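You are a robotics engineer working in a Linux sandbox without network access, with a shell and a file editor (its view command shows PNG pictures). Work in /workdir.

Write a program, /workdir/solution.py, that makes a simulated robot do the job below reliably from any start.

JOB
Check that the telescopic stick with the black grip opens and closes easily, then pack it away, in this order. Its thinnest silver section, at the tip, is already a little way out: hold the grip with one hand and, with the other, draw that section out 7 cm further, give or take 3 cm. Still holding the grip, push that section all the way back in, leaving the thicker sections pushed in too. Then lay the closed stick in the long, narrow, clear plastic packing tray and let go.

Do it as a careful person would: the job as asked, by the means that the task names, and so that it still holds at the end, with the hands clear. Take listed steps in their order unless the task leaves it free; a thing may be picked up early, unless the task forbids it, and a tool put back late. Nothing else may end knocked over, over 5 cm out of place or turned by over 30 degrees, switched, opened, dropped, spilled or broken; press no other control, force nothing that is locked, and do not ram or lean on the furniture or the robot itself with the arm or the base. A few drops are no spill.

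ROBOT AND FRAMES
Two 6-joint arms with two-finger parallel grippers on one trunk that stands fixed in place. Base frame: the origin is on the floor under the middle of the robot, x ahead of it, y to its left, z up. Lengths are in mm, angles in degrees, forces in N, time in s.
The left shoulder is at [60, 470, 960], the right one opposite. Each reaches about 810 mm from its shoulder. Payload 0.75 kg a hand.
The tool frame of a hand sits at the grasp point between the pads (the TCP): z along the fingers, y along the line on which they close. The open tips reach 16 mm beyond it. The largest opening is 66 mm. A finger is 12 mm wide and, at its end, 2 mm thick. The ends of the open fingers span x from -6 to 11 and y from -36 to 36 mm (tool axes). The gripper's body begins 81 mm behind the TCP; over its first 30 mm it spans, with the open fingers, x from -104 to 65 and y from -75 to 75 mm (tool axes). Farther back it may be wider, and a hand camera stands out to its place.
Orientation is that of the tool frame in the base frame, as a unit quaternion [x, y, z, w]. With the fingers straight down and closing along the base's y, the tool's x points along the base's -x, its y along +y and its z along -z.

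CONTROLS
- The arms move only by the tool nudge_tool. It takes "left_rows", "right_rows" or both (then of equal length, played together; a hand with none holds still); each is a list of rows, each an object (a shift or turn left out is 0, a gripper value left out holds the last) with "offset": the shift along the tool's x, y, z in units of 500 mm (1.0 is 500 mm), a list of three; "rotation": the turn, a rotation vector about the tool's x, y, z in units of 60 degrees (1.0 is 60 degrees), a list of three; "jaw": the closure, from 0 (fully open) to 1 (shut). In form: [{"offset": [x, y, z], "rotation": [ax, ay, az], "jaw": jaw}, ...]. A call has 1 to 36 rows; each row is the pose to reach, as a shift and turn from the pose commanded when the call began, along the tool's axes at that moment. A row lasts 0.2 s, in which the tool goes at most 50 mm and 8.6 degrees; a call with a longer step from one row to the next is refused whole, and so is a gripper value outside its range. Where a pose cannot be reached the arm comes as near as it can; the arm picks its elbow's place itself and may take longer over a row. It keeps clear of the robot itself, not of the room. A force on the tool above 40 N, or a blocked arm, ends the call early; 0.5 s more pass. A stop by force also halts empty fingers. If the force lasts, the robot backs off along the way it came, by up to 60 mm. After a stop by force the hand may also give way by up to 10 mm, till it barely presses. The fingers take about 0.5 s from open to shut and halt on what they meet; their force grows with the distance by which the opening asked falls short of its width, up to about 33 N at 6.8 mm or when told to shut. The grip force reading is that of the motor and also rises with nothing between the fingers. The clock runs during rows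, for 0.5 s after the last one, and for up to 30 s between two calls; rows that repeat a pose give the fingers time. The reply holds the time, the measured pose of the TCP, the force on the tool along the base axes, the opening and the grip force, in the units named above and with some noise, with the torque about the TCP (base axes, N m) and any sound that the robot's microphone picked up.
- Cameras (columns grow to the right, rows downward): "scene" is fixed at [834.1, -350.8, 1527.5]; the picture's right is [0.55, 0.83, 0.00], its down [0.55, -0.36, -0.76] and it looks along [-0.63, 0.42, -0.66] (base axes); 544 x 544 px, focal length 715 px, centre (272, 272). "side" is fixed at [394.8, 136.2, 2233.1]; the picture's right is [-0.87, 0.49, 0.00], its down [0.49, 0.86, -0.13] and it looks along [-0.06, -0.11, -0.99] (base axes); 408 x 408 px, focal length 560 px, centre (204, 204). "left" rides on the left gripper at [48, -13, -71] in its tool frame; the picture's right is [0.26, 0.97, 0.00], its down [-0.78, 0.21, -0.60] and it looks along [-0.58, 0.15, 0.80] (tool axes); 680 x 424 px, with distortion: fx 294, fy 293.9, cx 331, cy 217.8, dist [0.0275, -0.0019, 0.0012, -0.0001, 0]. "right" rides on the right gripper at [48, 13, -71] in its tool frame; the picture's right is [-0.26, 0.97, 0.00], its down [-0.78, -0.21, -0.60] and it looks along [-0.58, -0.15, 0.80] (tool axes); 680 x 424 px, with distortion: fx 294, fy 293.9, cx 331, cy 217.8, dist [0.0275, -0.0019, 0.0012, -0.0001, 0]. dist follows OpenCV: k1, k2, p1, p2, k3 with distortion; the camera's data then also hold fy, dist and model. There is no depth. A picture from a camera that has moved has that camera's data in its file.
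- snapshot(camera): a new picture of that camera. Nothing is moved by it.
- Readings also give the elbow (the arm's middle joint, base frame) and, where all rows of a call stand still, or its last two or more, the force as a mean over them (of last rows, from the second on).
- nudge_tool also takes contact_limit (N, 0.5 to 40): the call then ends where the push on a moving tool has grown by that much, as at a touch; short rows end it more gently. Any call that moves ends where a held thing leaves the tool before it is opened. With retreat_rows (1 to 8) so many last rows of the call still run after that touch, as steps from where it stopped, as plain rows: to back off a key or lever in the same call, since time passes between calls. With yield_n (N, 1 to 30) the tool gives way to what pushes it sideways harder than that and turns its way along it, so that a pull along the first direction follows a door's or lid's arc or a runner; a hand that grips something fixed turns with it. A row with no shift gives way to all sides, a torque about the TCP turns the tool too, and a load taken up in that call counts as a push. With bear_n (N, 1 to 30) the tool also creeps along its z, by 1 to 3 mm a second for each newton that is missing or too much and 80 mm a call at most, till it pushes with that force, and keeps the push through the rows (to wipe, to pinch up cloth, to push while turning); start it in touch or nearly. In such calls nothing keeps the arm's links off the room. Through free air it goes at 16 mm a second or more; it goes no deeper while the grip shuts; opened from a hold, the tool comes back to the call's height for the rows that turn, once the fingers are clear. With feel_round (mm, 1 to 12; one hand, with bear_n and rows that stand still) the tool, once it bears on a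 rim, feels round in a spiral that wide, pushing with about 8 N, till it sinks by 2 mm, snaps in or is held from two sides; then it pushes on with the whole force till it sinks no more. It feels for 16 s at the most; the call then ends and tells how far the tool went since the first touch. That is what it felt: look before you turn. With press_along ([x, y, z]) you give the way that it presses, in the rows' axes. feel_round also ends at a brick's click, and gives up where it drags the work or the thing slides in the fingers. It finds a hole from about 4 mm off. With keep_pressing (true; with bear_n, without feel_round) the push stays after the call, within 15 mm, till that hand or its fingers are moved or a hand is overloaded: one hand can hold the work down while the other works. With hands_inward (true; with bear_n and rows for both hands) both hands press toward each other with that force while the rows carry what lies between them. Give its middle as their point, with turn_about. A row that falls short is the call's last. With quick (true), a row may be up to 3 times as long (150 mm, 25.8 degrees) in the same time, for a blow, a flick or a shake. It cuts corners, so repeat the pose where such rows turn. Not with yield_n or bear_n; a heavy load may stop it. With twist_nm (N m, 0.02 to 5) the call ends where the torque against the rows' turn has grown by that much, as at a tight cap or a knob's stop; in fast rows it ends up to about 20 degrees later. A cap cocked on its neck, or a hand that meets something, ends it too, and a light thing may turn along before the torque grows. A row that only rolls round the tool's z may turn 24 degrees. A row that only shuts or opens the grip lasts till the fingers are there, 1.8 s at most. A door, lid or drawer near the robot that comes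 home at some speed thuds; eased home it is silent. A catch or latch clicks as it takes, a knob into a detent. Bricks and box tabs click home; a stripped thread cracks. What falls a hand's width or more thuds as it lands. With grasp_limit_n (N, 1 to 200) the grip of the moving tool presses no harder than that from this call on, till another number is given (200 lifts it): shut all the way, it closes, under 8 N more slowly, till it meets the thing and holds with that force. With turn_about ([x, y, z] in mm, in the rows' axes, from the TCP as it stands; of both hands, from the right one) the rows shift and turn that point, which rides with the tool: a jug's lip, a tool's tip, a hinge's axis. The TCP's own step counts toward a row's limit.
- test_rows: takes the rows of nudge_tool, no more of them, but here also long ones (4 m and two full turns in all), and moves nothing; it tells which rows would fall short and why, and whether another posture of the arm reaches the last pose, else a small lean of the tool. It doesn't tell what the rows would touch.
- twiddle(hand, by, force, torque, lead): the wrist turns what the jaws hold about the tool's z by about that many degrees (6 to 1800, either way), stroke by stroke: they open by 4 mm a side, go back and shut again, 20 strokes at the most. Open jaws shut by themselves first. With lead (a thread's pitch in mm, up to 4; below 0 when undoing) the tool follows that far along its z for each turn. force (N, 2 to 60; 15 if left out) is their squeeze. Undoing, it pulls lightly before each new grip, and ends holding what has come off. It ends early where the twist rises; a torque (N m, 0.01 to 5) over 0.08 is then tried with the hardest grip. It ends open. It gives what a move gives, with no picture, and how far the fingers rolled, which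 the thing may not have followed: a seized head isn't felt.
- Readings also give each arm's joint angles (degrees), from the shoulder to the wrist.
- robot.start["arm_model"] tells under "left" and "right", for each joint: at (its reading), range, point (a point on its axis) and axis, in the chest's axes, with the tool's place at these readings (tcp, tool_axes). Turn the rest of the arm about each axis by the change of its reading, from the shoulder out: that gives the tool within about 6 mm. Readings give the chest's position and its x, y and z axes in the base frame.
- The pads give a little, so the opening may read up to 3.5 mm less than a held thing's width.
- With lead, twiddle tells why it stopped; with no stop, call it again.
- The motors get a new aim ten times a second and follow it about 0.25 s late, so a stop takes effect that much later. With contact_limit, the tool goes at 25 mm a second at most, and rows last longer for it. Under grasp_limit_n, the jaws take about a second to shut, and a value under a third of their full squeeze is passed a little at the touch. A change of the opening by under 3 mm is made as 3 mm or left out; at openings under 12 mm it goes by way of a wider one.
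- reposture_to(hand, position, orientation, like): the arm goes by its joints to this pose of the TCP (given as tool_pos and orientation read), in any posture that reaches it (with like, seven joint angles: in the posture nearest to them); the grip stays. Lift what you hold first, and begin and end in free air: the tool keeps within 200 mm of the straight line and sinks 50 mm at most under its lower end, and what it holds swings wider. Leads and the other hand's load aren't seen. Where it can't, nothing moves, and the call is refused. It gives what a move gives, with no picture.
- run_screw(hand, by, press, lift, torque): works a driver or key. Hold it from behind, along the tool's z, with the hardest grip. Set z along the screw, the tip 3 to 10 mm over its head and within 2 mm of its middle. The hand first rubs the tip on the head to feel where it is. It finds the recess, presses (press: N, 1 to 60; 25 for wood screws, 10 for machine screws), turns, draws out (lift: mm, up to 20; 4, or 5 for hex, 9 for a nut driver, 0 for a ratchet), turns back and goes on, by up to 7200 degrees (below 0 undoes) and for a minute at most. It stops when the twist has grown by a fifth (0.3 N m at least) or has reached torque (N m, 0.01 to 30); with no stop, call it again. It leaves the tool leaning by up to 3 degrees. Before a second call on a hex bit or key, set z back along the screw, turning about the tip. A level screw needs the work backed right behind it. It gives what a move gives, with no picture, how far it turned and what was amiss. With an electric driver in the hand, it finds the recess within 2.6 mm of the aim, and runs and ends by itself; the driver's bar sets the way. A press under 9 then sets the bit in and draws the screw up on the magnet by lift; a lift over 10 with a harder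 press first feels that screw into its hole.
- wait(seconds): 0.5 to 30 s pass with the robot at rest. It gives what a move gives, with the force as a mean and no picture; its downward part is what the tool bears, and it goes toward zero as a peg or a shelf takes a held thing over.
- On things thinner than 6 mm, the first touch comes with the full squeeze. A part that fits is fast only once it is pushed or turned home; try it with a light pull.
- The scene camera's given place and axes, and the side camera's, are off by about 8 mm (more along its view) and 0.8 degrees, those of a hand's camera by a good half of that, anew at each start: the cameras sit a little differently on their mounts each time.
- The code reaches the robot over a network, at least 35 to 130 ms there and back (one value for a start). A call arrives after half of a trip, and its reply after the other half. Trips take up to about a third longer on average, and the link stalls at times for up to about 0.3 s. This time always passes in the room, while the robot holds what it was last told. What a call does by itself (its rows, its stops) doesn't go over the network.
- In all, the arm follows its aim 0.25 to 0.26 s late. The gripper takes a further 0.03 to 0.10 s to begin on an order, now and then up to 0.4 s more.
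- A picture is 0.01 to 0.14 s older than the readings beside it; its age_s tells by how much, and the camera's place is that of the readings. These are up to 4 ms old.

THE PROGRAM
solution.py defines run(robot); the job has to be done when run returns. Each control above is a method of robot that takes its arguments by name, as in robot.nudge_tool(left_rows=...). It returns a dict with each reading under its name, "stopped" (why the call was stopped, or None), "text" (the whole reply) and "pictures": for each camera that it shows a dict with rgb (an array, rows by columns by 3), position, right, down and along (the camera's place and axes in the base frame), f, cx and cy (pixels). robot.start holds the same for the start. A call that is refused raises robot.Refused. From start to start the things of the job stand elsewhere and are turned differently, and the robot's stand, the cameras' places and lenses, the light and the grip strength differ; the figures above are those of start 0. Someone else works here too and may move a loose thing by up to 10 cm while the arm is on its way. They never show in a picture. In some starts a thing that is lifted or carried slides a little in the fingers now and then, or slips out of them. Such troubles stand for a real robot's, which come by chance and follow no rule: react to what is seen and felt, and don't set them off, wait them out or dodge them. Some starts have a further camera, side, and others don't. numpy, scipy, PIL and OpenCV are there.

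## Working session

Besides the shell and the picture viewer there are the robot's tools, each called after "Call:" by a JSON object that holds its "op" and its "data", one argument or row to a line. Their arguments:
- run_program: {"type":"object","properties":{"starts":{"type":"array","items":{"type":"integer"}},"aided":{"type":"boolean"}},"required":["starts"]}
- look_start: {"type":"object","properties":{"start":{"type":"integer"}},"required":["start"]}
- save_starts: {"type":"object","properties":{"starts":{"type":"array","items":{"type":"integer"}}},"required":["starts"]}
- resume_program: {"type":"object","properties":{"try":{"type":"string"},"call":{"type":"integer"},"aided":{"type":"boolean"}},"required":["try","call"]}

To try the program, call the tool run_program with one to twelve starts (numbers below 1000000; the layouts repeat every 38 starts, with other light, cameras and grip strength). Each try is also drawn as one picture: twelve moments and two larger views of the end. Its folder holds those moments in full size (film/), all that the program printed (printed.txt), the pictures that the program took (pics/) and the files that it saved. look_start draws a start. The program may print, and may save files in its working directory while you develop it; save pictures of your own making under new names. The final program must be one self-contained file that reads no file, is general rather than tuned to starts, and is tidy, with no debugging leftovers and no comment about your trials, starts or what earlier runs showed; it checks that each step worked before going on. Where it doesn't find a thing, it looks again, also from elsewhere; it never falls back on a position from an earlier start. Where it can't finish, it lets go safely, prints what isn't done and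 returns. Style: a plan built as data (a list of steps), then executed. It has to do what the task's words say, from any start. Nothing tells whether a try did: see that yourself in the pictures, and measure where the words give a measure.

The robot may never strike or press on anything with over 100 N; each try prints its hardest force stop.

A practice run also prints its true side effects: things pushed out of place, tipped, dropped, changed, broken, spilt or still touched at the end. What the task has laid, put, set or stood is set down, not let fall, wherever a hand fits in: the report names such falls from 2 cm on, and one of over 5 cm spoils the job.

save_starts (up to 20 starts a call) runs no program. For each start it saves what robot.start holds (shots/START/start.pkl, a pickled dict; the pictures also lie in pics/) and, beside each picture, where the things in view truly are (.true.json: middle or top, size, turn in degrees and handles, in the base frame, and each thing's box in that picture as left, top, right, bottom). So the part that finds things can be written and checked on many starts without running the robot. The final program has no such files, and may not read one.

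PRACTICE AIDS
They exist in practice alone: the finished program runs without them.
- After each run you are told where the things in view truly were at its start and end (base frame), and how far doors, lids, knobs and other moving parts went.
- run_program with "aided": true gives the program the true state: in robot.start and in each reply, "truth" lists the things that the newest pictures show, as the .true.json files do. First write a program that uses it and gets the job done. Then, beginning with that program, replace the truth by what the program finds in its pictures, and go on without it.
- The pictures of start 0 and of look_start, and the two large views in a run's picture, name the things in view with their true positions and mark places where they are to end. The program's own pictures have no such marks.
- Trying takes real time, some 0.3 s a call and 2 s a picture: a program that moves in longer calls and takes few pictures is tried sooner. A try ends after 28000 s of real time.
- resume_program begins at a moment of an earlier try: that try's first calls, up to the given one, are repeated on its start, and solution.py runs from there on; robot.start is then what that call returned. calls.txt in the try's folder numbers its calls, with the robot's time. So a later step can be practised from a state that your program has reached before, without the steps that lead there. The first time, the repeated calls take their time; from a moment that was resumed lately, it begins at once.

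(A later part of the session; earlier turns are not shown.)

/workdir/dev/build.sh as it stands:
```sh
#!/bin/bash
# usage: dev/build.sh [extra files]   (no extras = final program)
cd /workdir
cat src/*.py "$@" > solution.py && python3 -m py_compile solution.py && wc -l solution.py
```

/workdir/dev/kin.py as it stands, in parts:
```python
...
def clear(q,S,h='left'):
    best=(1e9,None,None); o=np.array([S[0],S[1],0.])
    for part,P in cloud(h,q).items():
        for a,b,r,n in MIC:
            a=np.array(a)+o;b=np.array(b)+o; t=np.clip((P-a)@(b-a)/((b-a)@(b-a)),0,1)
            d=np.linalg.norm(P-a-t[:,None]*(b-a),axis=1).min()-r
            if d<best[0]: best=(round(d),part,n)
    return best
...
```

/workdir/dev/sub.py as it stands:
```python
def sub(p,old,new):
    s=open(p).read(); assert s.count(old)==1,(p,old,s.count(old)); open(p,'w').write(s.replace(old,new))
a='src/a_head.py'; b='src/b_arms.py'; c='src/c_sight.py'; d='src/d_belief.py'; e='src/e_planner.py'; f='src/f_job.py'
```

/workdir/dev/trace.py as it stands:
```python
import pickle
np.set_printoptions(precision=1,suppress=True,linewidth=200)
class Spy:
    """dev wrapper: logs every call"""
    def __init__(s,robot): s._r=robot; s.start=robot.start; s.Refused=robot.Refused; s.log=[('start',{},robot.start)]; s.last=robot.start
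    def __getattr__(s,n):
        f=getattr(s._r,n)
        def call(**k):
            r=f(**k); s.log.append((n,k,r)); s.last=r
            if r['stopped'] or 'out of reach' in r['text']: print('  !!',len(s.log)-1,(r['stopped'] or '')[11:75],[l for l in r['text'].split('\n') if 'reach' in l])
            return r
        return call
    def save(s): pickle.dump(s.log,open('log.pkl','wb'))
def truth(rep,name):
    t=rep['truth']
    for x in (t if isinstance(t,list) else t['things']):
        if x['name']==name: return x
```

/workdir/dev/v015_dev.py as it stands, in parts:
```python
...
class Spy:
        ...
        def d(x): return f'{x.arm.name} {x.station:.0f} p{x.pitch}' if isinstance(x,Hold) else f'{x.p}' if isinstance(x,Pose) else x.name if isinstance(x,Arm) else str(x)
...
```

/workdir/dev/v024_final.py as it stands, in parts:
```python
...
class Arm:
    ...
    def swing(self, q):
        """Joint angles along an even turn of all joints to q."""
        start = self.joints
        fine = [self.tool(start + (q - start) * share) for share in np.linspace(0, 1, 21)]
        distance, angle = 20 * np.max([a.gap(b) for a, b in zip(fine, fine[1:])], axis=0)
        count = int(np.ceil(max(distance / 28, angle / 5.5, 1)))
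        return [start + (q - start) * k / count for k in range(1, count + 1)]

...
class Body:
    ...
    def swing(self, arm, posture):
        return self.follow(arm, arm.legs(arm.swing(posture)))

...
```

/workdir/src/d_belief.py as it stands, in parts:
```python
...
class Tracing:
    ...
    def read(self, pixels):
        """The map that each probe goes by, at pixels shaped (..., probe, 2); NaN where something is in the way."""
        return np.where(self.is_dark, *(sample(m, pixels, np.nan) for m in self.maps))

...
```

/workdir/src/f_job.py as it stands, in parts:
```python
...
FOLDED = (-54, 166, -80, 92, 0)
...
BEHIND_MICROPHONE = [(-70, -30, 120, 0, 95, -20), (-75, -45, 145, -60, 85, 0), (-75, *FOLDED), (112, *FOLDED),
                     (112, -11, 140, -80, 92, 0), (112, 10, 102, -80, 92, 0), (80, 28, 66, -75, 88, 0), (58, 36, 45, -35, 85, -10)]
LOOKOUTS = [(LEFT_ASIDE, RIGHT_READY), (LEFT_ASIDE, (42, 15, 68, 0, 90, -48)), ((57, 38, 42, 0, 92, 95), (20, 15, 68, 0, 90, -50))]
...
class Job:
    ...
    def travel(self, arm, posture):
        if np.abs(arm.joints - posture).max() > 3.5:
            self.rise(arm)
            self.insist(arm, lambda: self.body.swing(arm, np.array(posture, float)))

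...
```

```bash
cd /workdir; python3 - <<'E'
exec(open('dev/sub.py').read())
sub(f,"""                     (112, -11, 140, -80, 92, 0), (112, 10, 102, -80, 92, 0), (80, 28, 66, -75, 88, 0), (58, 36, 45, -35, 85, -10)]""",
"""                     (112, -12, 141, -80, 92, 0), (123, -6, 131, -80, 92, 0), (116, 10, 102, -80, 92, 0),
                     (80, 28, 66, -75, 88, 0), (58, 36, 45, -35, 85, -10)]""")
E
dev/build.sh; python3 dev/lint.py
```

```text
1342 solution.py
never loaded [('run', 1328)]
unused in tray_outline 358 ['eye', 'out']
max line 139 over 130: 8
[]
37 # ---------------------------------------------------------------- arms
43 # degrees per N m
261 # ---------------------------------------------------------------- pictures and shapes
268 # The stick, in mm from the middle of its thickest section toward the tip: (from, to, radius there, radius here).
275 # The tray, in mm from the middle of its foot.
279 # A finger's outline in tool axes, y counted from its pad: front edge, the two corners of its end, back edge.
391 # ---------------------------------------------------------------- fitting shapes to pictures
462 # an edge seen end-on counts for little
522 # these hardly show in the shade or through a wall
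563 # ---------------------------------------------------------------- what is known of the scene
777 # ---------------------------------------------------------------- choosing holds and places
783 # a microphone hangs over the left shoulder: that arm works stretched, with its elbow low
844 # ---- at the tray
891 # ---- between the table's edge and the tray
951 # ---------------------------------------------------------------- the job
954 # a right hand that starts beside the practice wall first turns inward at the waist
957 # A left hand that starts beyond the microphone folds back and turns round behind it.
980 # ---- looking
1007 # ---- moving
1052 # ---- handling the stick
1190 # ---- what is still to do
1207 # ---- the steps
```

Call:
{"op": "run_program", "data": {
  "starts": [3030,4018,4056]
}}

```text
start 3030: the program ran to its end; ended at 196 s after 145 calls; force stops 0; side effects: none; picture: runs/026_start3030/film.png
truly, at the start (base frame, mm): telescopic stick middle [356.0, 188.0, 940.0], turned -79.0 degrees; stick tip section middle [342.0, 113.0, 940.0], slid to 35.0 (shut 0.0, open 218.0); clear packing tray middle [482.0, 135.0, 937.0], turned -96.0 degrees; warranty card middle [297.0, 555.0, 930.0], turned 107.0 degrees; specification leaflet middle [336.0, 599.0, 931.0], its own corners [[401.0, 542.0, 930.0], [402.0, 557.0, 931.0], [263.0, 570.0, 931.0], [262.0, 555.0, 931.0]], 57% lying open; microphone lead middle [261.0, 614.0, 1212.0]; practice wall middle [410.0, -660.0, 1080.0], turned 90.0 degrees; camera box middle [449.0, 740.0, 976.0], turned -1.0 degrees; zip case middle [404.0, 492.0, 940.0], turned 95.0 degrees; case zip middle [454.0, 546.0, 948.0], slid to 0.0 (shut 104.0, open 0.0); user guide leaflet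 middle [477.0, 611.0, 931.0], its own corners [[544.0, 557.0, 930.0], [545.0, 572.0, 930.0], [405.0, 579.0, 930.0], [404.0, 564.0, 930.0]], 57% lying open; microphone middle [186.0, 462.0, 1254.0], turned to 0.0 degrees (shut 0.0, open 25.0); white charging lead middle [395.0, 425.0, 940.0]; microphone bracket middle [201.0, 541.0, 1335.0], turned to 0.0 degrees (shut 0.0, open -25.0); zip case lid middle [412.0, 405.0, 945.0], turned to 167.3 degrees (shut 0.0, open 178.0); lid pocket cord middle [416.0, 407.0, 950.0]
truly, at the end (base frame, mm): telescopic stick middle [481.0, 151.0, 945.0], turned 174.0 degrees; stick tip section middle [477.0, 109.0, 945.0], slid to 0.0 (shut 0.0, open 218.0); clear packing tray middle [482.0, 135.0, 937.0], turned -96.0 degrees; mirror tip middle [595.0, -125.0, 952.0], turned 68.0 degrees; practice drain pipe middle [648.0, -440.0, 990.0], turned 90.0 degrees; magnet tip middle [610.0, -80.0, 956.0], turned 63.0 degrees; hook tip middle [595.0, -35.0, 960.0], turned 59.0 degrees; practice wall middle [410.0, -660.0, 1080.0], turned 90.0 degrees; steel parts dish middle [720.0, -35.0, 944.0], turned 90.0 degrees; stick second section middle [480.0, 138.0, 945.0], slid to 0.0 (shut 0.0, open 218.0); stick first section middle [480.0, 142.0, 945.0], slid to 0.0 (shut 0.0, open 218.0)
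truly, parts that move: stick tip section slides from 0 (shut) to 218 (open) mm: 35 at the start, -0 to 108 on the way, 0 at the end; case zip slides from 104 (shut) to 0 (open) mm: 0 at the start, 0 to 0 on the way, 0 at the end; microphone turns from 0 (shut) to 25 (open) degrees: 0 at the start, 0 to 0.7 on the way, 0.7 at the end; microphone bracket turns from 0 (shut) to -25 (open) degrees: 0 at the start, 0 to 0 on the way, 0 at the end; zip case lid turns from 0 (shut) to 178 (open) degrees: 167.3 at the start, 167.3 to 167.3 on the way, 167.3 at the end; boom lock knob turns from 0 (shut) to 120 (open) degrees: 0 at the start, 0 to 0 on the way, 0 at the end; viewer power button slides from 0 (shut) to 2 (open) mm: -0 at the start, -0 to -0 on the way, -0 at the end; viewer still button slides from 0 (shut) to 2 (open) mm: -0 at the start, -0 to -0 on the way, -0 at the end
Setback while trying to take the black grip in the left hand: things lie otherwise than was planned for.
The stick has been opened and closed, and lies in the tray.

start 4018: the program ran to its end; ended at 206 s after 150 calls; force stops 0; side effects: none; picture: runs/026_start4018/film.png
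truly, at the start (base frame, mm): telescopic stick middle [356.0, 188.0, 940.0], turned -79.0 degrees; stick tip section middle [342.0, 113.0, 940.0], slid to 35.0 (shut 0.0, open 218.0); clear packing tray middle [482.0, 135.0, 937.0], turned -96.0 degrees; warranty card middle [297.0, 555.0, 930.0], turned 107.0 degrees; specification leaflet middle [336.0, 599.0, 931.0], its own corners [[401.0, 542.0, 930.0], [402.0, 557.0, 931.0], [263.0, 570.0, 931.0], [262.0, 555.0, 931.0]], 57% lying open; microphone lead middle [264.0, 617.0, 1211.0]; practice wall middle [410.0, -660.0, 1080.0], turned 90.0 degrees; camera box middle [449.0, 740.0, 976.0], turned -1.0 degrees; zip case middle [404.0, 492.0, 940.0], turned 95.0 degrees; case zip middle [454.0, 546.0, 948.0], slid to 0.0 (shut 104.0, open 0.0); user guide leaflet middle [477.0, 611.0, 931.0], its own corners [[544.0, 557.0, 930.0], [545.0, 572.0, 930.0], [405.0, 579.0, 930.0], [404.0, 564.0, 930.0]], 57% lying open; microphone middle [186.0, 461.0, 1254.0], turned to -0.0 degrees (shut 0.0, open 25.0); white charging lead middle [395.0, 425.0, 940.0]; zip case lid middle [412.0, 405.0, 945.0], turned to 167.3 degrees (shut 0.0, open 178.0); lid pocket cord middle [416.0, 407.0, 950.0]; microphone bracket middle [201.0, 541.0, 1335.0], turned to 0.0 degrees (shut 0.0, open -25.0)
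truly, at the end (base frame, mm): telescopic stick middle [481.0, 151.0, 945.0], turned 174.0 degrees; stick tip section middle [476.0, 110.0, 945.0], slid to 0.0 (shut 0.0, open 218.0); clear packing tray middle [482.0, 135.0, 937.0], turned -96.0 degrees; mirror tip middle [595.0, -125.0, 952.0], turned 68.0 degrees; practice drain pipe middle [648.0, -440.0, 990.0], turned 90.0 degrees; magnet tip middle [610.0, -80.0, 956.0], turned 63.0 degrees; hook tip middle [595.0, -35.0, 960.0], turned 59.0 degrees; practice wall middle [410.0, -660.0, 1080.0], turned 90.0 degrees; steel parts dish middle [720.0, -35.0, 944.0], turned 90.0 degrees; stick second section middle [479.0, 138.0, 945.0], slid to 0.0 (shut 0.0, open 218.0); stick first section middle [480.0, 142.0, 945.0], slid to 0.0 (shut 0.0, open 218.0)
truly, parts that move: stick tip section slides from 0 (shut) to 218 (open) mm: 35 at the start, -0 to 107.7 on the way, 0 at the end; case zip slides from 104 (shut) to 0 (open) mm: 0 at the start, 0 to 0 on the way, 0 at the end; microphone turns from 0 (shut) to 25 (open) degrees: -0 at the start, -0 to 0.8 on the way, 0.8 at the end; zip case lid turns from 0 (shut) to 178 (open) degrees: 167.3 at the start, 167.3 to 167.3 on the way, 167.3 at the end; microphone bracket turns from 0 (shut) to -25 (open) degrees: 0 at the start, 0 to 0 on the way, 0 at the end; boom lock knob turns from 0 (shut) to 120 (open) degrees: 0 at the start, 0 to 0 on the way, 0 at the end; viewer power button slides from 0 (shut) to 2 (open) mm: -0 at the start, -0 to -0 on the way, -0 at the end; viewer still button slides from 0 (shut) to 2 (open) mm: -0 at the start, -0 to -0 on the way, -0 at the end
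Setback while trying to take the black grip in the left hand: things lie otherwise than was planned for.
The stick has been opened and closed, and lies in the tray.

start 4056: the program ran to its end; ended at 192 s after 137 calls; force stops 1, the hardest at 40 N; side effects: none; picture: runs/026_start4056/film.png
truly, at the start (base frame, mm): telescopic stick middle [356.0, 188.0, 940.0], turned -79.0 degrees; stick tip section middle [342.0, 113.0, 940.0], slid to 35.0 (shut 0.0, open 218.0); clear packing tray middle [482.0, 135.0, 937.0], turned -96.0 degrees; specification leaflet middle [336.0, 599.0, 931.0], its own corners [[401.0, 542.0, 930.0], [402.0, 557.0, 931.0], [263.0, 570.0, 931.0], [262.0, 555.0, 931.0]], 57% lying open; microphone lead middle [263.0, 616.0, 1211.0]; camera box middle [449.0, 740.0, 976.0], turned -1.0 degrees; zip case middle [404.0, 492.0, 940.0], turned 95.0 degrees; case zip middle [454.0, 546.0, 948.0], slid to 0.0 (shut 104.0, open 0.0); user guide leaflet middle [477.0, 611.0, 931.0], its own corners [[544.0, 557.0, 930.0], [545.0, 572.0, 930.0], [405.0, 579.0, 930.0], [404.0, 564.0, 930.0]], 57% lying open; microphone mute switch middle [219.0, 454.0, 1250.0], slid to 0.0 (shut 0.0, open 10.0); microphone middle [186.0, 461.0, 1254.0], turned to -0.0 degrees (shut 0.0, open 25.0); white charging lead middle [395.0, 425.0, 940.0]; zip case lid middle [412.0, 405.0, 945.0], turned to 167.3 degrees (shut 0.0, open 178.0); lid pocket cord middle [416.0, 407.0, 950.0]; big white plug middle [449.0, 435.0, 941.0], turned 95.0 degrees; lid pocket cord middle [432.0, 408.0, 950.0]
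truly, at the end (base frame, mm): telescopic stick middle [483.0, 151.0, 945.0], turned 174.0 degrees; stick tip section middle [478.0, 109.0, 945.0], slid to 0.0 (shut 0.0, open 218.0); clear packing tray middle [482.0, 135.0, 937.0], turned -96.0 degrees; mirror tip middle [595.0, -125.0, 952.0], turned 68.0 degrees; practice drain pipe middle [648.0, -440.0, 990.0], turned 90.0 degrees; magnet tip middle [610.0, -80.0, 956.0], turned 63.0 degrees; hook tip middle [595.0, -35.0, 960.0], turned 59.0 degrees; practice wall middle [410.0, -660.0, 1080.0], turned 90.0 degrees; steel parts dish middle [720.0, -35.0, 944.0], turned 90.0 degrees; stick third section middle [481.0, 134.0, 945.0], slid to 0.0 (shut 0.0, open 218.0); stick second section middle [481.0, 138.0, 945.0], slid to 0.0 (shut 0.0, open 218.0); stick first section middle [482.0, 142.0, 945.0], slid to 0.0 (shut 0.0, open 218.0); moisture meter middle [618.0, -640.0, 942.0], turned 100.0 degrees
truly, parts that move: stick tip section slides from 0 (shut) to 218 (open) mm: 35 at the start, -0 to 107.2 on the way, 0 at the end; case zip slides from 104 (shut) to 0 (open) mm: 0 at the start, 0 to 0 on the way, 0 at the end; microphone mute switch slides from 0 (shut) to 10 (open) mm: 0 at the start, 0 to 0 on the way, 0 at the end; microphone turns from 0 (shut) to 25 (open) degrees: -0 at the start, -0 to 0.5 on the way, 0.5 at the end; zip case lid turns from 0 (shut) to 178 (open) degrees: 167.3 at the start, 167.3 to 167.3 on the way, 167.3 at the end; boom lock knob turns from 0 (shut) to 120 (open) degrees: 0 at the start, 0 to 0 on the way, 0 at the end; practice wall hatch turns from 0 (shut) to 130 (open) degrees: 0 at the start, 0 to 0 on the way, 0 at the end; stick first section slides from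 0 (shut) to 218 (open) mm: 0 at the start, 0 to 0.4 on the way, 0 at the end
The stick has been opened and closed, and lies in the tray.
```

```bash
cd /workdir; cat > dev/e21.py <<'E'

def run(robot):
    robot=Spy(robot); job=Job(robot); W=WAIST
    for arm,post in job.way_in[:5]: job.travel(arm,post)
    job.body.swing(job.left,np.array((112,*FOLDED),float))
    job.body.swing(job.left,np.array((W,-30,155,-80,92,0),float))
    out=[]
    for l in range(-24,12,3):
        job.body.swing(job.left,np.array((W,l,np.interp(l,(-30,-11,10),(155,140,102)),-80,92,0),float))
        m=truth(robot.last,'microphone')
        out.append(f"{job.left.joints[1]:.0f}:{m and m['now']}")
    print(W,' '.join(out))
E
echo "WAIST=112" > dev/e21w.py; dev/build.sh dev/trace.py dev/e21.py dev/e21w.py
```

```text
1372 solution.py
```

Call:
{"op": "run_program", "data": {
  "starts": [3030],
  "aided": true
}}

```text
start 3030: the program ran to its end; ended at 38 s after 19 calls; force stops 0; side effects: none; picture: runs/027_start3030/film.png
truly, at the start (base frame, mm): telescopic stick middle [356.0, 188.0, 940.0], turned -79.0 degrees; stick tip section middle [342.0, 113.0, 940.0], slid to 35.0 (shut 0.0, open 218.0); clear packing tray middle [482.0, 135.0, 937.0], turned -96.0 degrees; warranty card middle [297.0, 555.0, 930.0], turned 107.0 degrees; specification leaflet middle [336.0, 599.0, 931.0], its own corners [[401.0, 542.0, 930.0], [402.0, 557.0, 931.0], [263.0, 570.0, 931.0], [262.0, 555.0, 931.0]], 57% lying open; microphone lead middle [261.0, 614.0, 1212.0]; practice wall middle [410.0, -660.0, 1080.0], turned 90.0 degrees; camera box middle [449.0, 740.0, 976.0], turned -1.0 degrees; zip case middle [404.0, 492.0, 940.0], turned 95.0 degrees; case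 zip middle [454.0, 546.0, 948.0], slid to 0.0 (shut 104.0, open 0.0); user guide leaflet middle [477.0, 611.0, 931.0], its own corners [[544.0, 557.0, 930.0], [545.0, 572.0, 930.0], [405.0, 579.0, 930.0], [404.0, 564.0, 930.0]], 57% lying open; microphone middle [186.0, 462.0, 1254.0], turned to 0.0 degrees (shut 0.0, open 25.0); white charging lead middle [395.0, 425.0, 940.0]; microphone bracket middle [201.0, 541.0, 1335.0], turned to 0.0 degrees (shut 0.0, open -25.0); zip case lid middle [412.0, 405.0, 945.0], turned to 167.3 degrees (shut 0.0, open 178.0); lid pocket cord middle [416.0, 407.0, 950.0]
truly, at the end (base frame, mm): telescopic stick middle [356.0, 188.0, 940.0], turned -79.0 degrees; stick tip section middle [342.0, 113.0, 940.0], slid to 35.0 (shut 0.0, open 218.0); clear packing tray middle [482.0, 135.0, 937.0], turned -96.0 degrees; mirror tip middle [595.0, -125.0, 952.0], turned 68.0 degrees; practice drain pipe middle [648.0, -440.0, 990.0], turned 90.0 degrees; magnet tip middle [610.0, -80.0, 956.0], turned 63.0 degrees; stick fourth section middle [352.0, 168.0, 940.0], slid to 0.0 (shut 0.0, open 218.0); stick third section middle [353.0, 172.0, 940.0], slid to 0.0 (shut 0.0, open 218.0); stick second section middle [354.0, 176.0, 940.0], slid to 0.0 (shut 0.0, open 218.0); stick first section middle [354.0, 180.0, 940.0], slid to 0.0 (shut 0.0, open 218.0); hook tip middle [595.0, -35.0, 960.0], turned 59.0 degrees; practice wall middle [410.0, -660.0, 1080.0], turned 90.0 degrees; steel parts dish middle [720.0, -35.0, 944.0], turned 90.0 degrees; foam windscreen middle [151.0, 431.0, 1300.0], turned 72.0 degrees; microphone middle [188.0, 460.0, 1254.0], turned to 0.3 degrees (shut 0.0, open 25.0)
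truly, parts that move: stick tip section slides from 0 (shut) to 218 (open) mm: 35 at the start, 35 to 35 on the way, 35 at the end; case zip slides from 104 (shut) to 0 (open) mm: 0 at the start, 0 to 0 on the way, 0 at the end; microphone turns from 0 (shut) to 25 (open) degrees: 0 at the start, 0 to 0.3 on the way, 0.3 at the end; microphone bracket turns from 0 (shut) to -25 (open) degrees: 0 at the start, 0 to 0 on the way, 0 at the end; zip case lid turns from 0 (shut) to 178 (open) degrees: 167.3 at the start, 167.3 to 167.3 on the way, 167.3 at the end; boom lock knob turns from 0 (shut) to 120 (open) degrees: 0 at the start, 0 to 0 on the way, 0 at the end; stick fourth section slides from 0 (shut) to 218 (open) mm: 0 at the start, 0 to 0 on the way, 0 at the end; stick third section slides from 0 (shut) to 218 (open) mm: 0 at the start, 0 to 0 on the way, 0 at the end
112 -24:0.0 -21:0.0 -18:0.0 -15:0.0 -12:0.0 -9:0.0 -6:0.3 -3:0.3 -0:0.3 3:0.3 6:0.3 9:0.3
```

```bash
cd /workdir; echo "WAIST=126" > dev/e21w.py; dev/build.sh dev/trace.py dev/e21.py dev/e21w.py
```

```text
1372 solution.py
```

Call:
{"op": "run_program", "data": {
  "starts": [3030],
  "aided": true
}}

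```text
start 3030: the program ran to its end; ended at 38 s after 19 calls; force stops 0; side effects: none; picture: runs/028_start3030/film.png
truly, at the start (base frame, mm): telescopic stick middle [356.0, 188.0, 940.0], turned -79.0 degrees; stick tip section middle [342.0, 113.0, 940.0], slid to 35.0 (shut 0.0, open 218.0); clear packing tray middle [482.0, 135.0, 937.0], turned -96.0 degrees; warranty card middle [297.0, 555.0, 930.0], turned 107.0 degrees; specification leaflet middle [336.0, 599.0, 931.0], its own corners [[401.0, 542.0, 930.0], [402.0, 557.0, 931.0], [263.0, 570.0, 931.0], [262.0, 555.0, 931.0]], 57% lying open; microphone lead middle [261.0, 614.0, 1212.0]; practice wall middle [410.0, -660.0, 1080.0], turned 90.0 degrees; camera box middle [449.0, 740.0, 976.0], turned -1.0 degrees; zip case middle [404.0, 492.0, 940.0], turned 95.0 degrees; case zip middle [454.0, 546.0, 948.0], slid to 0.0 (shut 104.0, open 0.0); user guide leaflet middle [477.0, 611.0, 931.0], its own corners [[544.0, 557.0, 930.0], [545.0, 572.0, 930.0], [405.0, 579.0, 930.0], [404.0, 564.0, 930.0]], 57% lying open; microphone middle [186.0, 462.0, 1254.0], turned to 0.0 degrees (shut 0.0, open 25.0); white charging lead middle [395.0, 425.0, 940.0]; microphone bracket middle [201.0, 541.0, 1335.0], turned to 0.0 degrees (shut 0.0, open -25.0); zip case lid middle [412.0, 405.0, 945.0], turned to 167.3 degrees (shut 0.0, open 178.0); lid pocket cord middle [416.0, 407.0, 950.0]
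truly, at the end (base frame, mm): telescopic stick middle [356.0, 188.0, 940.0], turned -79.0 degrees; stick tip section middle [342.0, 113.0, 940.0], slid to 35.0 (shut 0.0, open 218.0); clear packing tray middle [482.0, 135.0, 937.0], turned -96.0 degrees; mirror tip middle [595.0, -125.0, 952.0], turned 68.0 degrees; practice drain pipe middle [648.0, -440.0, 990.0], turned 90.0 degrees; magnet tip middle [610.0, -80.0, 956.0], turned 63.0 degrees; hook tip middle [595.0, -35.0, 960.0], turned 59.0 degrees; practice wall middle [410.0, -660.0, 1080.0], turned 90.0 degrees; stick fourth section middle [352.0, 168.0, 940.0], slid to 0.0 (shut 0.0, open 218.0); stick third section middle [353.0, 172.0, 940.0], slid to 0.0 (shut 0.0, open 218.0); stick second section middle [354.0, 176.0, 940.0], slid to 0.0 (shut 0.0, open 218.0); stick first section middle [354.0, 180.0, 940.0], slid to 0.0 (shut 0.0, open 218.0); steel parts dish middle [720.0, -35.0, 944.0], turned 90.0 degrees; foam windscreen middle [150.0, 431.0, 1301.0], turned 88.0 degrees
truly, parts that move: stick tip section slides from 0 (shut) to 218 (open) mm: 35 at the start, 35 to 35 on the way, 35 at the end; case zip slides from 104 (shut) to 0 (open) mm: 0 at the start, 0 to 0 on the way, 0 at the end; microphone turns from 0 (shut) to 25 (open) degrees: 0 at the start, 0 to 0 on the way, 0 at the end; microphone bracket turns from 0 (shut) to -25 (open) degrees: 0 at the start, 0 to 0 on the way, 0 at the end; zip case lid turns from 0 (shut) to 178 (open) degrees: 167.3 at the start, 167.3 to 167.3 on the way, 167.3 at the end; boom lock knob turns from 0 (shut) to 120 (open) degrees: 0 at the start, 0 to 0 on the way, 0 at the end; stick fourth section slides from 0 (shut) to 218 (open) mm: 0 at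 the start, 0 to 0 on the way, 0 at the end; stick third section slides from 0 (shut) to 218 (open) mm: 0 at the start, 0 to 0 on the way, 0 at the end
126 -24:0.0 -21:0.0 -18:0.0 -15:0.0 -12:0.0 -9:0.0 -6:0.0 -3:0.0 0:0.0 3:0.0 6:0.0 9:None
```

```bash
cd /workdir; ls runs/028_start3030/pics | tail -12; ls runs/028_start3030; python3 - <<'E'
import glob,json
for r in ('027','028'):
    print(r)
    for f in sorted(glob.glob(f'runs/{r}_start3030/pics/*scene*.true.json')):
        t=json.load(open(f)); t=t if isinstance(t,list) else t['things']
        print(f[-22:],[(x['name'][:4],x['centre'],x.get('yaw'),x.get('tilt')) for x in t if x['name'] in('foam windscreen','microphone')])
E
```

```text
000_left.json
000_left.png
000_right.json
000_right.png
000_scene.json
000_scene.png
000_side.json
000_side.png
calls.txt
film
film.png
pics
printed.txt
solution.py
027
028
```

```bash
cd /workdir; cat > dev/e21.py <<'E'

def run(robot):
    robot=Spy(robot); job=Job(robot); W=WAIST
    for arm,post in job.way_in[:5]: job.travel(arm,post)
    job.body.swing(job.left,np.array((112,*FOLDED),float))
    job.body.swing(job.left,np.array((W,-30,155,-80,92,0),float))
    out=[]; last=None
    for l in range(-24,12,3):
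        job.body.swing(job.left,np.array((W,l,np.interp(l,(-30,-11,10),(155,140,102)),-80,92,0),float))
        for c in ('scene','side'):
            if c in robot.start['pictures']: robot.snapshot(camera=c)
    robot.save()
E
echo "WAIST=120" > dev/e21w.py; dev/build.sh dev/trace.py dev/e21.py dev/e21w.py
```

```text
1372 solution.py
```

Call:
{"op": "run_program", "data": {
  "starts": [3030],
  "aided": true
}}

```text
start 3030: the program ran to its end; ended at 41 s after 44 calls; force stops 0; side effects: none; picture: runs/029_start3030/film.png
truly, at the start (base frame, mm): telescopic stick middle [356.0, 188.0, 940.0], turned -79.0 degrees; stick tip section middle [342.0, 113.0, 940.0], slid to 35.0 (shut 0.0, open 218.0); clear packing tray middle [482.0, 135.0, 937.0], turned -96.0 degrees; warranty card middle [297.0, 555.0, 930.0], turned 107.0 degrees; specification leaflet middle [336.0, 599.0, 931.0], its own corners [[401.0, 542.0, 930.0], [402.0, 557.0, 931.0], [263.0, 570.0, 931.0], [262.0, 555.0, 931.0]], 57% lying open; microphone lead middle [261.0, 614.0, 1212.0]; practice wall middle [410.0, -660.0, 1080.0], turned 90.0 degrees; camera box middle [449.0, 740.0, 976.0], turned -1.0 degrees; zip case middle [404.0, 492.0, 940.0], turned 95.0 degrees; case zip middle [454.0, 546.0, 948.0], slid to 0.0 (shut 104.0, open 0.0); user guide leaflet middle [477.0, 611.0, 931.0], its own corners [[544.0, 557.0, 930.0], [545.0, 572.0, 930.0], [405.0, 579.0, 930.0], [404.0, 564.0, 930.0]], 57% lying open; microphone middle [186.0, 462.0, 1254.0], turned to 0.0 degrees (shut 0.0, open 25.0); white charging lead middle [395.0, 425.0, 940.0]; microphone bracket middle [201.0, 541.0, 1335.0], turned to 0.0 degrees (shut 0.0, open -25.0); zip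 case lid middle [412.0, 405.0, 945.0], turned to 167.3 degrees (shut 0.0, open 178.0); lid pocket cord middle [416.0, 407.0, 950.0]
truly, at the end (base frame, mm): telescopic stick middle [356.0, 188.0, 940.0], turned -79.0 degrees; stick tip section middle [342.0, 113.0, 940.0], slid to 35.0 (shut 0.0, open 218.0); clear packing tray middle [482.0, 135.0, 937.0], turned -96.0 degrees; mirror tip middle [595.0, -125.0, 952.0], turned 68.0 degrees; practice drain pipe middle [648.0, -440.0, 990.0], turned 90.0 degrees; magnet tip middle [610.0, -80.0, 956.0], turned 63.0 degrees; hook tip middle [595.0, -35.0, 960.0], turned 59.0 degrees; stick fourth section middle [352.0, 168.0, 940.0], slid to 0.0 (shut 0.0, open 218.0); stick third section middle [353.0, 172.0, 940.0], slid to 0.0 (shut 0.0, open 218.0); stick second section middle [354.0, 176.0, 940.0], slid to 0.0 (shut 0.0, open 218.0); stick first section middle [354.0, 180.0, 940.0], slid to 0.0 (shut 0.0, open 218.0); practice wall middle [410.0, -660.0, 1080.0], turned 90.0 degrees; steel parts dish middle [720.0, -35.0, 944.0], turned 90.0 degrees; foam windscreen middle [151.0, 431.0, 1300.0], turned 72.0 degrees
truly, parts that move: stick tip section slides from 0 (shut) to 218 (open) mm: 35 at the start, 35 to 35 on the way, 35 at the end; case zip slides from 104 (shut) to 0 (open) mm: 0 at the start, 0 to 0 on the way, 0 at the end; microphone turns from 0 (shut) to 25 (open) degrees: 0 at the start, 0 to 0.4 on the way, 0.4 at the end; microphone bracket turns from 0 (shut) to -25 (open) degrees: 0 at the start, 0 to 0 on the way, 0 at the end; zip case lid turns from 0 (shut) to 178 (open) degrees: 167.3 at the start, 167.3 to 167.3 on the way, 167.3 at the end; boom lock knob turns from 0 (shut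) to 120 (open) degrees: 0 at the start, 0 to 0 on the way, 0 at the end; stick fourth section slides from 0 (shut) to 218 (open) mm: 0 at the start, 0 to 0 on the way, 0 at the end; stick third section slides from 0 (shut) to 218 (open) mm: 0 at the start, 0 to 0 on the way, 0 at the end
```

```bash
cd /workdir; cat > /tmp/foam.py <<'E'
import sys,pickle,numpy as np
log=pickle.load(open(sys.argv[1]+'/log.pkl','rb')); last={}; q=None
for i,(n,k,r) in enumerate(log):
    if 'left_joint angles' in r: q=r['left_joint angles'][:4]
    t=r.get('truth'); 
    if not t: continue
    for x in (t if isinstance(t,list) else t['things']):
        if x['name'] in('foam windscreen','microphone'):
            s=(x['centre'],x.get('yaw'),x.get('tilt'),x.get('now'),x.get('pivot'))
            if last.get(x['name'])!=s: print(i,q,x['name'],s); last[x['name']]=s
E
python3 /tmp/foam.py runs/029_start3030; ls runs/029_start3030/pics | tail -5
```

```text
0 [-46.0, -22.2, 0.0, 116.7] microphone ([186.0, 462.0, 1254.0], None, None, 0.0, [179.0, 456.0, 1262.0])
3 [-70.0, -29.4, 0.0, 119.5] foam windscreen ([148.0, 432.0, 1300.0], 72.0, 46, None, None)
24 [119.9, -9.0, 0.0, 136.5] foam windscreen ([151.0, 431.0, 1300.0], 72.0, 46, None, None)
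24 [119.9, -9.0, 0.0, 136.5] microphone ([188.0, 460.0, 1254.0], None, None, 0.4, [181.0, 455.0, 1262.0])
044_side.png
046_scene.json
046_scene.png
047_side.json
047_side.png
```

```bash
cd /workdir; ls runs/029_start3030/pics | grep png | tr '\n' ' '; python3 - <<'E'
import pickle,cv2,numpy as np
log=pickle.load(open('runs/029_start3030/log.pkl','rb'))
ims=[];ims2=[]
for i in range(19,31):
    p=log[i][2].get('pictures',{})
    if log[i][0]!='snapshot': continue
    for c,v in p.items():
        A=np.column_stack([v['right'],v['down'],v['along']]); d=(np.array([110,455,1280.])-v['position'])@A
        u=(v['f']*d[:2]/d[2]+[v['cx'],v['cy']]).astype(int); h=int(v['f']*130/d[2])
        im=cv2.getRectSubPix(np.ascontiguousarray(v['rgb'][...,::-1]),(2*h,2*h),tuple(map(float,u)))
        im=cv2.resize(im,(330,330),interpolation=cv2.INTER_CUBIC); im=(255*(im/255.)**0.55).astype(np.uint8)
        (ims if c=='scene' else ims2).append(im)
cv2.imwrite('/tmp/m.png',np.vstack([np.hstack(ims[:4]),np.hstack(ims2[:4])]) if ims2 else np.hstack(ims))
E
```

```text
000_left.png 000_right.png 000_scene.png 000_side.png 013_scene.png 014_side.png 016_scene.png 017_side.png 019_scene.png 020_side.png 022_scene.png 023_side.png 025_scene.png 026_side.png 028_scene.png 029_side.png 031_scene.png 032_side.png 034_scene.png 035_side.png 037_scene.png 038_side.png 040_scene.png 041_side.png 043_scene.png 044_side.png 046_scene.png 047_side.png 
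```

View /tmp/m.png

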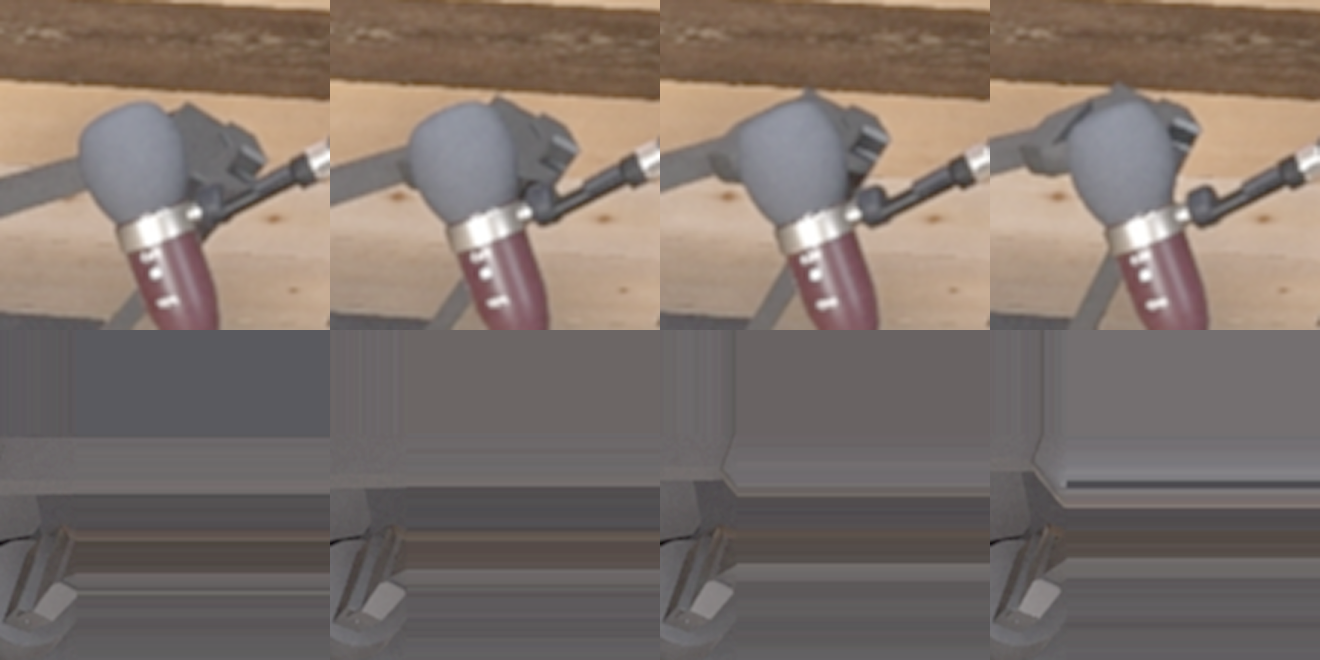

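```bash
cd /workdir; python3 - <<'E'
import sys,numpy as np
sys.path.insert(0,'/workdir/dev')
import kin
leans=np.arange(-30,7,3)
for W in (106,114,122):
  for pitch in (-15,0,10,20,40,60):
    row=[kin.clear(np.array((W,l,90+pitch-l,-80,92,0.)),(356,188)) for l in leans]
    print(W,pitch,' '.join(f'{c[0]:3d}{c[1][0]}{c[2][0]}' for c in row))
E
cat > dev/e21.py <<'E'

def run(robot):
    robot=Spy(robot); job=Job(robot); W,P=WAIST
    for arm,post in job.way_in[:5]: job.travel(arm,post)
    job.body.swing(job.left,np.array((112,*FOLDED),float))
    for l in (-36,-24,-18,-15,-12,-9,-6,-3,0,6):
        job.body.swing(job.left,np.array((W,l,90+P-l,-80,92,0),float))
        robot.snapshot(camera='scene')
    robot.save()
E
echo "WAIST=(116,0)" > dev/e21w.py; dev/build.sh dev/trace.py dev/e21.py dev/e21w.py
```

```text
106 -15  36ff  34ff  23ff  15ff   9ff   7ff   8ff   9ff  12ff  15ff  17uf  21uf  30uf
106 0  44ff  32ff  23ff  16ff  12ff  11ff  11ff  11ff  11ff  13ff  17uf  21uf  30uf
106 10  46ff  34ff  24ff  18ff  16ff  13ff  12ff  11ff  10ff  13ff  17uf  21uf  30uf
106 20  49ff  37ff  28ff  22ff  18ff  15ff  12ff  10ff   9ff  14ff  17uf  21uf  30uf
106 40  55fb  48ff  38ff  29ff  22ff  17ff  12ff   8ff  10ff  16ff  17uf  21uf  30uf
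106 60  61fb  55fb  43ff  32ff  23ff  16ff  10ff   9ff  12ff  17uf  17uf  21uf  30uf
114 -15  35ff  25ff  17ff  11ff   8ff   9ff  10ff  12ff  15ff  18uf  21uf  28uf  36uf
114 0  35ff  24ff  17ff  14ff  13ff  12ff  12ff  12ff  13ff  18uf  21uf  28uf  36uf
114 10  37ff  27ff  20ff  17ff  15ff  13ff  12ff  11ff  13ff  18uf  21uf  28uf  36uf
114 20  40ff  31ff  24ff  20ff  16ff  14ff  12ff  10ff  13ff  18uf  21uf  28uf  36uf
114 40  47fb  41ff  31ff  24ff  18ff  14ff  10ff  10ff  16ff  18uf  21uf  28uf  36uf
114 60  48fb  45fb  34ff  24ff  17ff  12ff  10ff  12ff  17uf  18uf  21uf  28uf  36uf
122 -15  25ff  16ff  11ff   9ff   9ff  10ff  11ff  13ff  17uf  19uf  25uf  35uf  39uf
122 0  25ff  17ff  13ff  12ff  12ff  11ff  11ff  12ff  17ff  19uf  25uf  35uf  39uf
122 10  28ff  20ff  17ff  14ff  12ff  11ff  10ff  11ff  17uf  19uf  25uf  35uf  39uf
122 20  33ff  25ff  20ff  15ff  13ff  11ff   9ff  11ff  17uf  19uf  25uf  35uf  39uf
122 40  36fb  33ff  24ff  17ff  12ff  10ff   9ff  14ff  17uf  19uf  25uf  35uf  39uf
122 60  37fb  35fb  25ff  16ff  11ff  10ff  11ff  15ff  17uf  19uf  25uf  35uf  39uf
1369 solution.py
```

Call:
{"op": "run_program", "data": {
  "starts": [3030],
  "aided": true
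}}

```text
start 3030: the program ran to its end; ended at 37 s after 27 calls; force stops 0; side effects: none; picture: runs/030_start3030/film.png
truly, at the start (base frame, mm): telescopic stick middle [356.0, 188.0, 940.0], turned -79.0 degrees; stick tip section middle [342.0, 113.0, 940.0], slid to 35.0 (shut 0.0, open 218.0); clear packing tray middle [482.0, 135.0, 937.0], turned -96.0 degrees; warranty card middle [297.0, 555.0, 930.0], turned 107.0 degrees; specification leaflet middle [336.0, 599.0, 931.0], its own corners [[401.0, 542.0, 930.0], [402.0, 557.0, 931.0], [263.0, 570.0, 931.0], [262.0, 555.0, 931.0]], 57% lying open; microphone lead middle [261.0, 614.0, 1212.0]; practice wall middle [410.0, -660.0, 1080.0], turned 90.0 degrees; camera box middle [449.0, 740.0, 976.0], turned -1.0 degrees; zip case middle [404.0, 492.0, 940.0], turned 95.0 degrees; case zip middle [454.0, 546.0, 948.0], slid to 0.0 (shut 104.0, open 0.0); user guide leaflet middle [477.0, 611.0, 931.0], its own corners [[544.0, 557.0, 930.0], [545.0, 572.0, 930.0], [405.0, 579.0, 930.0], [404.0, 564.0, 930.0]], 57% lying open; microphone middle [186.0, 462.0, 1254.0], turned to 0.0 degrees (shut 0.0, open 25.0); white charging lead middle [395.0, 425.0, 940.0]; microphone bracket middle [201.0, 541.0, 1335.0], turned to 0.0 degrees (shut 0.0, open -25.0); zip case lid middle [412.0, 405.0, 945.0], turned to 167.3 degrees (shut 0.0, open 178.0); lid pocket cord middle [416.0, 407.0, 950.0]
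truly, at the end (base frame, mm): telescopic stick middle [356.0, 188.0, 940.0], turned -79.0 degrees; stick tip section middle [342.0, 113.0, 940.0], slid to 35.0 (shut 0.0, open 218.0); clear packing tray middle [482.0, 135.0, 937.0], turned -96.0 degrees; mirror tip middle [595.0, -125.0, 952.0], turned 68.0 degrees; practice drain pipe middle [648.0, -440.0, 990.0], turned 90.0 degrees; magnet tip middle [610.0, -80.0, 956.0], turned 63.0 degrees; hook tip middle [595.0, -35.0, 960.0], turned 59.0 degrees; practice wall middle [410.0, -660.0, 1080.0], turned 90.0 degrees; foam windscreen middle [151.0, 431.0, 1300.0], turned 72.0 degrees; steel parts dish middle [720.0, -35.0, 944.0], turned 90.0 degrees; stick fourth section middle [352.0, 168.0, 940.0], slid to 0.0 (shut 0.0, open 218.0); stick third section middle [353.0, 172.0, 940.0], slid to 0.0 (shut 0.0, open 218.0); stick second section middle [354.0, 176.0, 940.0], slid to 0.0 (shut 0.0, open 218.0); stick first section middle [354.0, 180.0, 940.0], slid to 0.0 (shut 0.0, open 218.0); microphone middle [188.0, 460.0, 1254.0], turned to 0.3 degrees (shut 0.0, open 25.0)
truly, parts that move: stick tip section slides from 0 (shut) to 218 (open) mm: 35 at the start, 35 to 35 on the way, 35 at the end; case zip slides from 104 (shut) to 0 (open) mm: 0 at the start, 0 to 0 on the way, 0 at the end; microphone turns from 0 (shut) to 25 (open) degrees: 0 at the start, 0 to 0.3 on the way, 0.3 at the end; microphone bracket turns from 0 (shut) to -25 (open) degrees: 0 at the start, 0 to 0 on the way, 0 at the end; zip case lid turns from 0 (shut) to 178 (open) degrees: 167.3 at the start, 167.3 to 167.3 on the way, 167.3 at the end; boom lock knob turns from 0 (shut) to 120 (open) degrees: 0 at the start, 0 to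 0 on the way, 0 at the end; stick fourth section slides from 0 (shut) to 218 (open) mm: 0 at the start, 0 to 0 on the way, 0 at the end; stick third section slides from 0 (shut) to 218 (open) mm: 0 at the start, 0 to 0 on the way, 0 at the end
```

```bash
cd /workdir; python3 /tmp/foam.py runs/030_start3030
```

```text
0 [-46.0, -22.2, 0.0, 116.7] microphone ([186.0, 462.0, 1254.0], None, None, 0.0, [179.0, 456.0, 1262.0])
3 [-70.0, -29.4, 0.0, 119.5] foam windscreen ([148.0, 432.0, 1300.0], 72.0, 46, None, None)
18 [115.8, -9.1, 0.0, 99.0] foam windscreen ([150.0, 432.0, 1300.0], 72.0, 46, None, None)
18 [115.8, -9.1, 0.0, 99.0] microphone ([187.0, 461.0, 1254.0], None, None, 0.1, [180.0, 455.0, 1262.0])
20 [115.8, -6.0, 0.0, 95.8] foam windscreen ([151.0, 431.0, 1300.0], 72.0, 46, None, None)
20 [115.8, -6.0, 0.0, 95.8] microphone ([188.0, 460.0, 1254.0], None, None, 0.3, [181.0, 455.0, 1262.0])
```

```bash
cd /workdir; python3 - <<'E'
exec(open('dev/sub.py').read())
sub(f,"""                     (112, -12, 141, -80, 92, 0), (123, -6, 131, -80, 92, 0), (116, 10, 102, -80, 92, 0),
""","""                     *[(112, lean, 120 - 1.8 * lean, -80, 92, 0) for lean in (-12, -9, -6, -3, 10)],
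""")
sub(f,"folds back and turns round behind it.","folds back, turns round behind it and creeps past it.")
E
dev/build.sh; python3 dev/lint.py | head -4; grep -n "Spy\|dbg\|truth\|pickle" solution.py
```

```text
1342 solution.py
never loaded [('run', 1328)]
unused in tray_outline 358 ['out', 'eye']
max line 139 over 130: 8
[]
```

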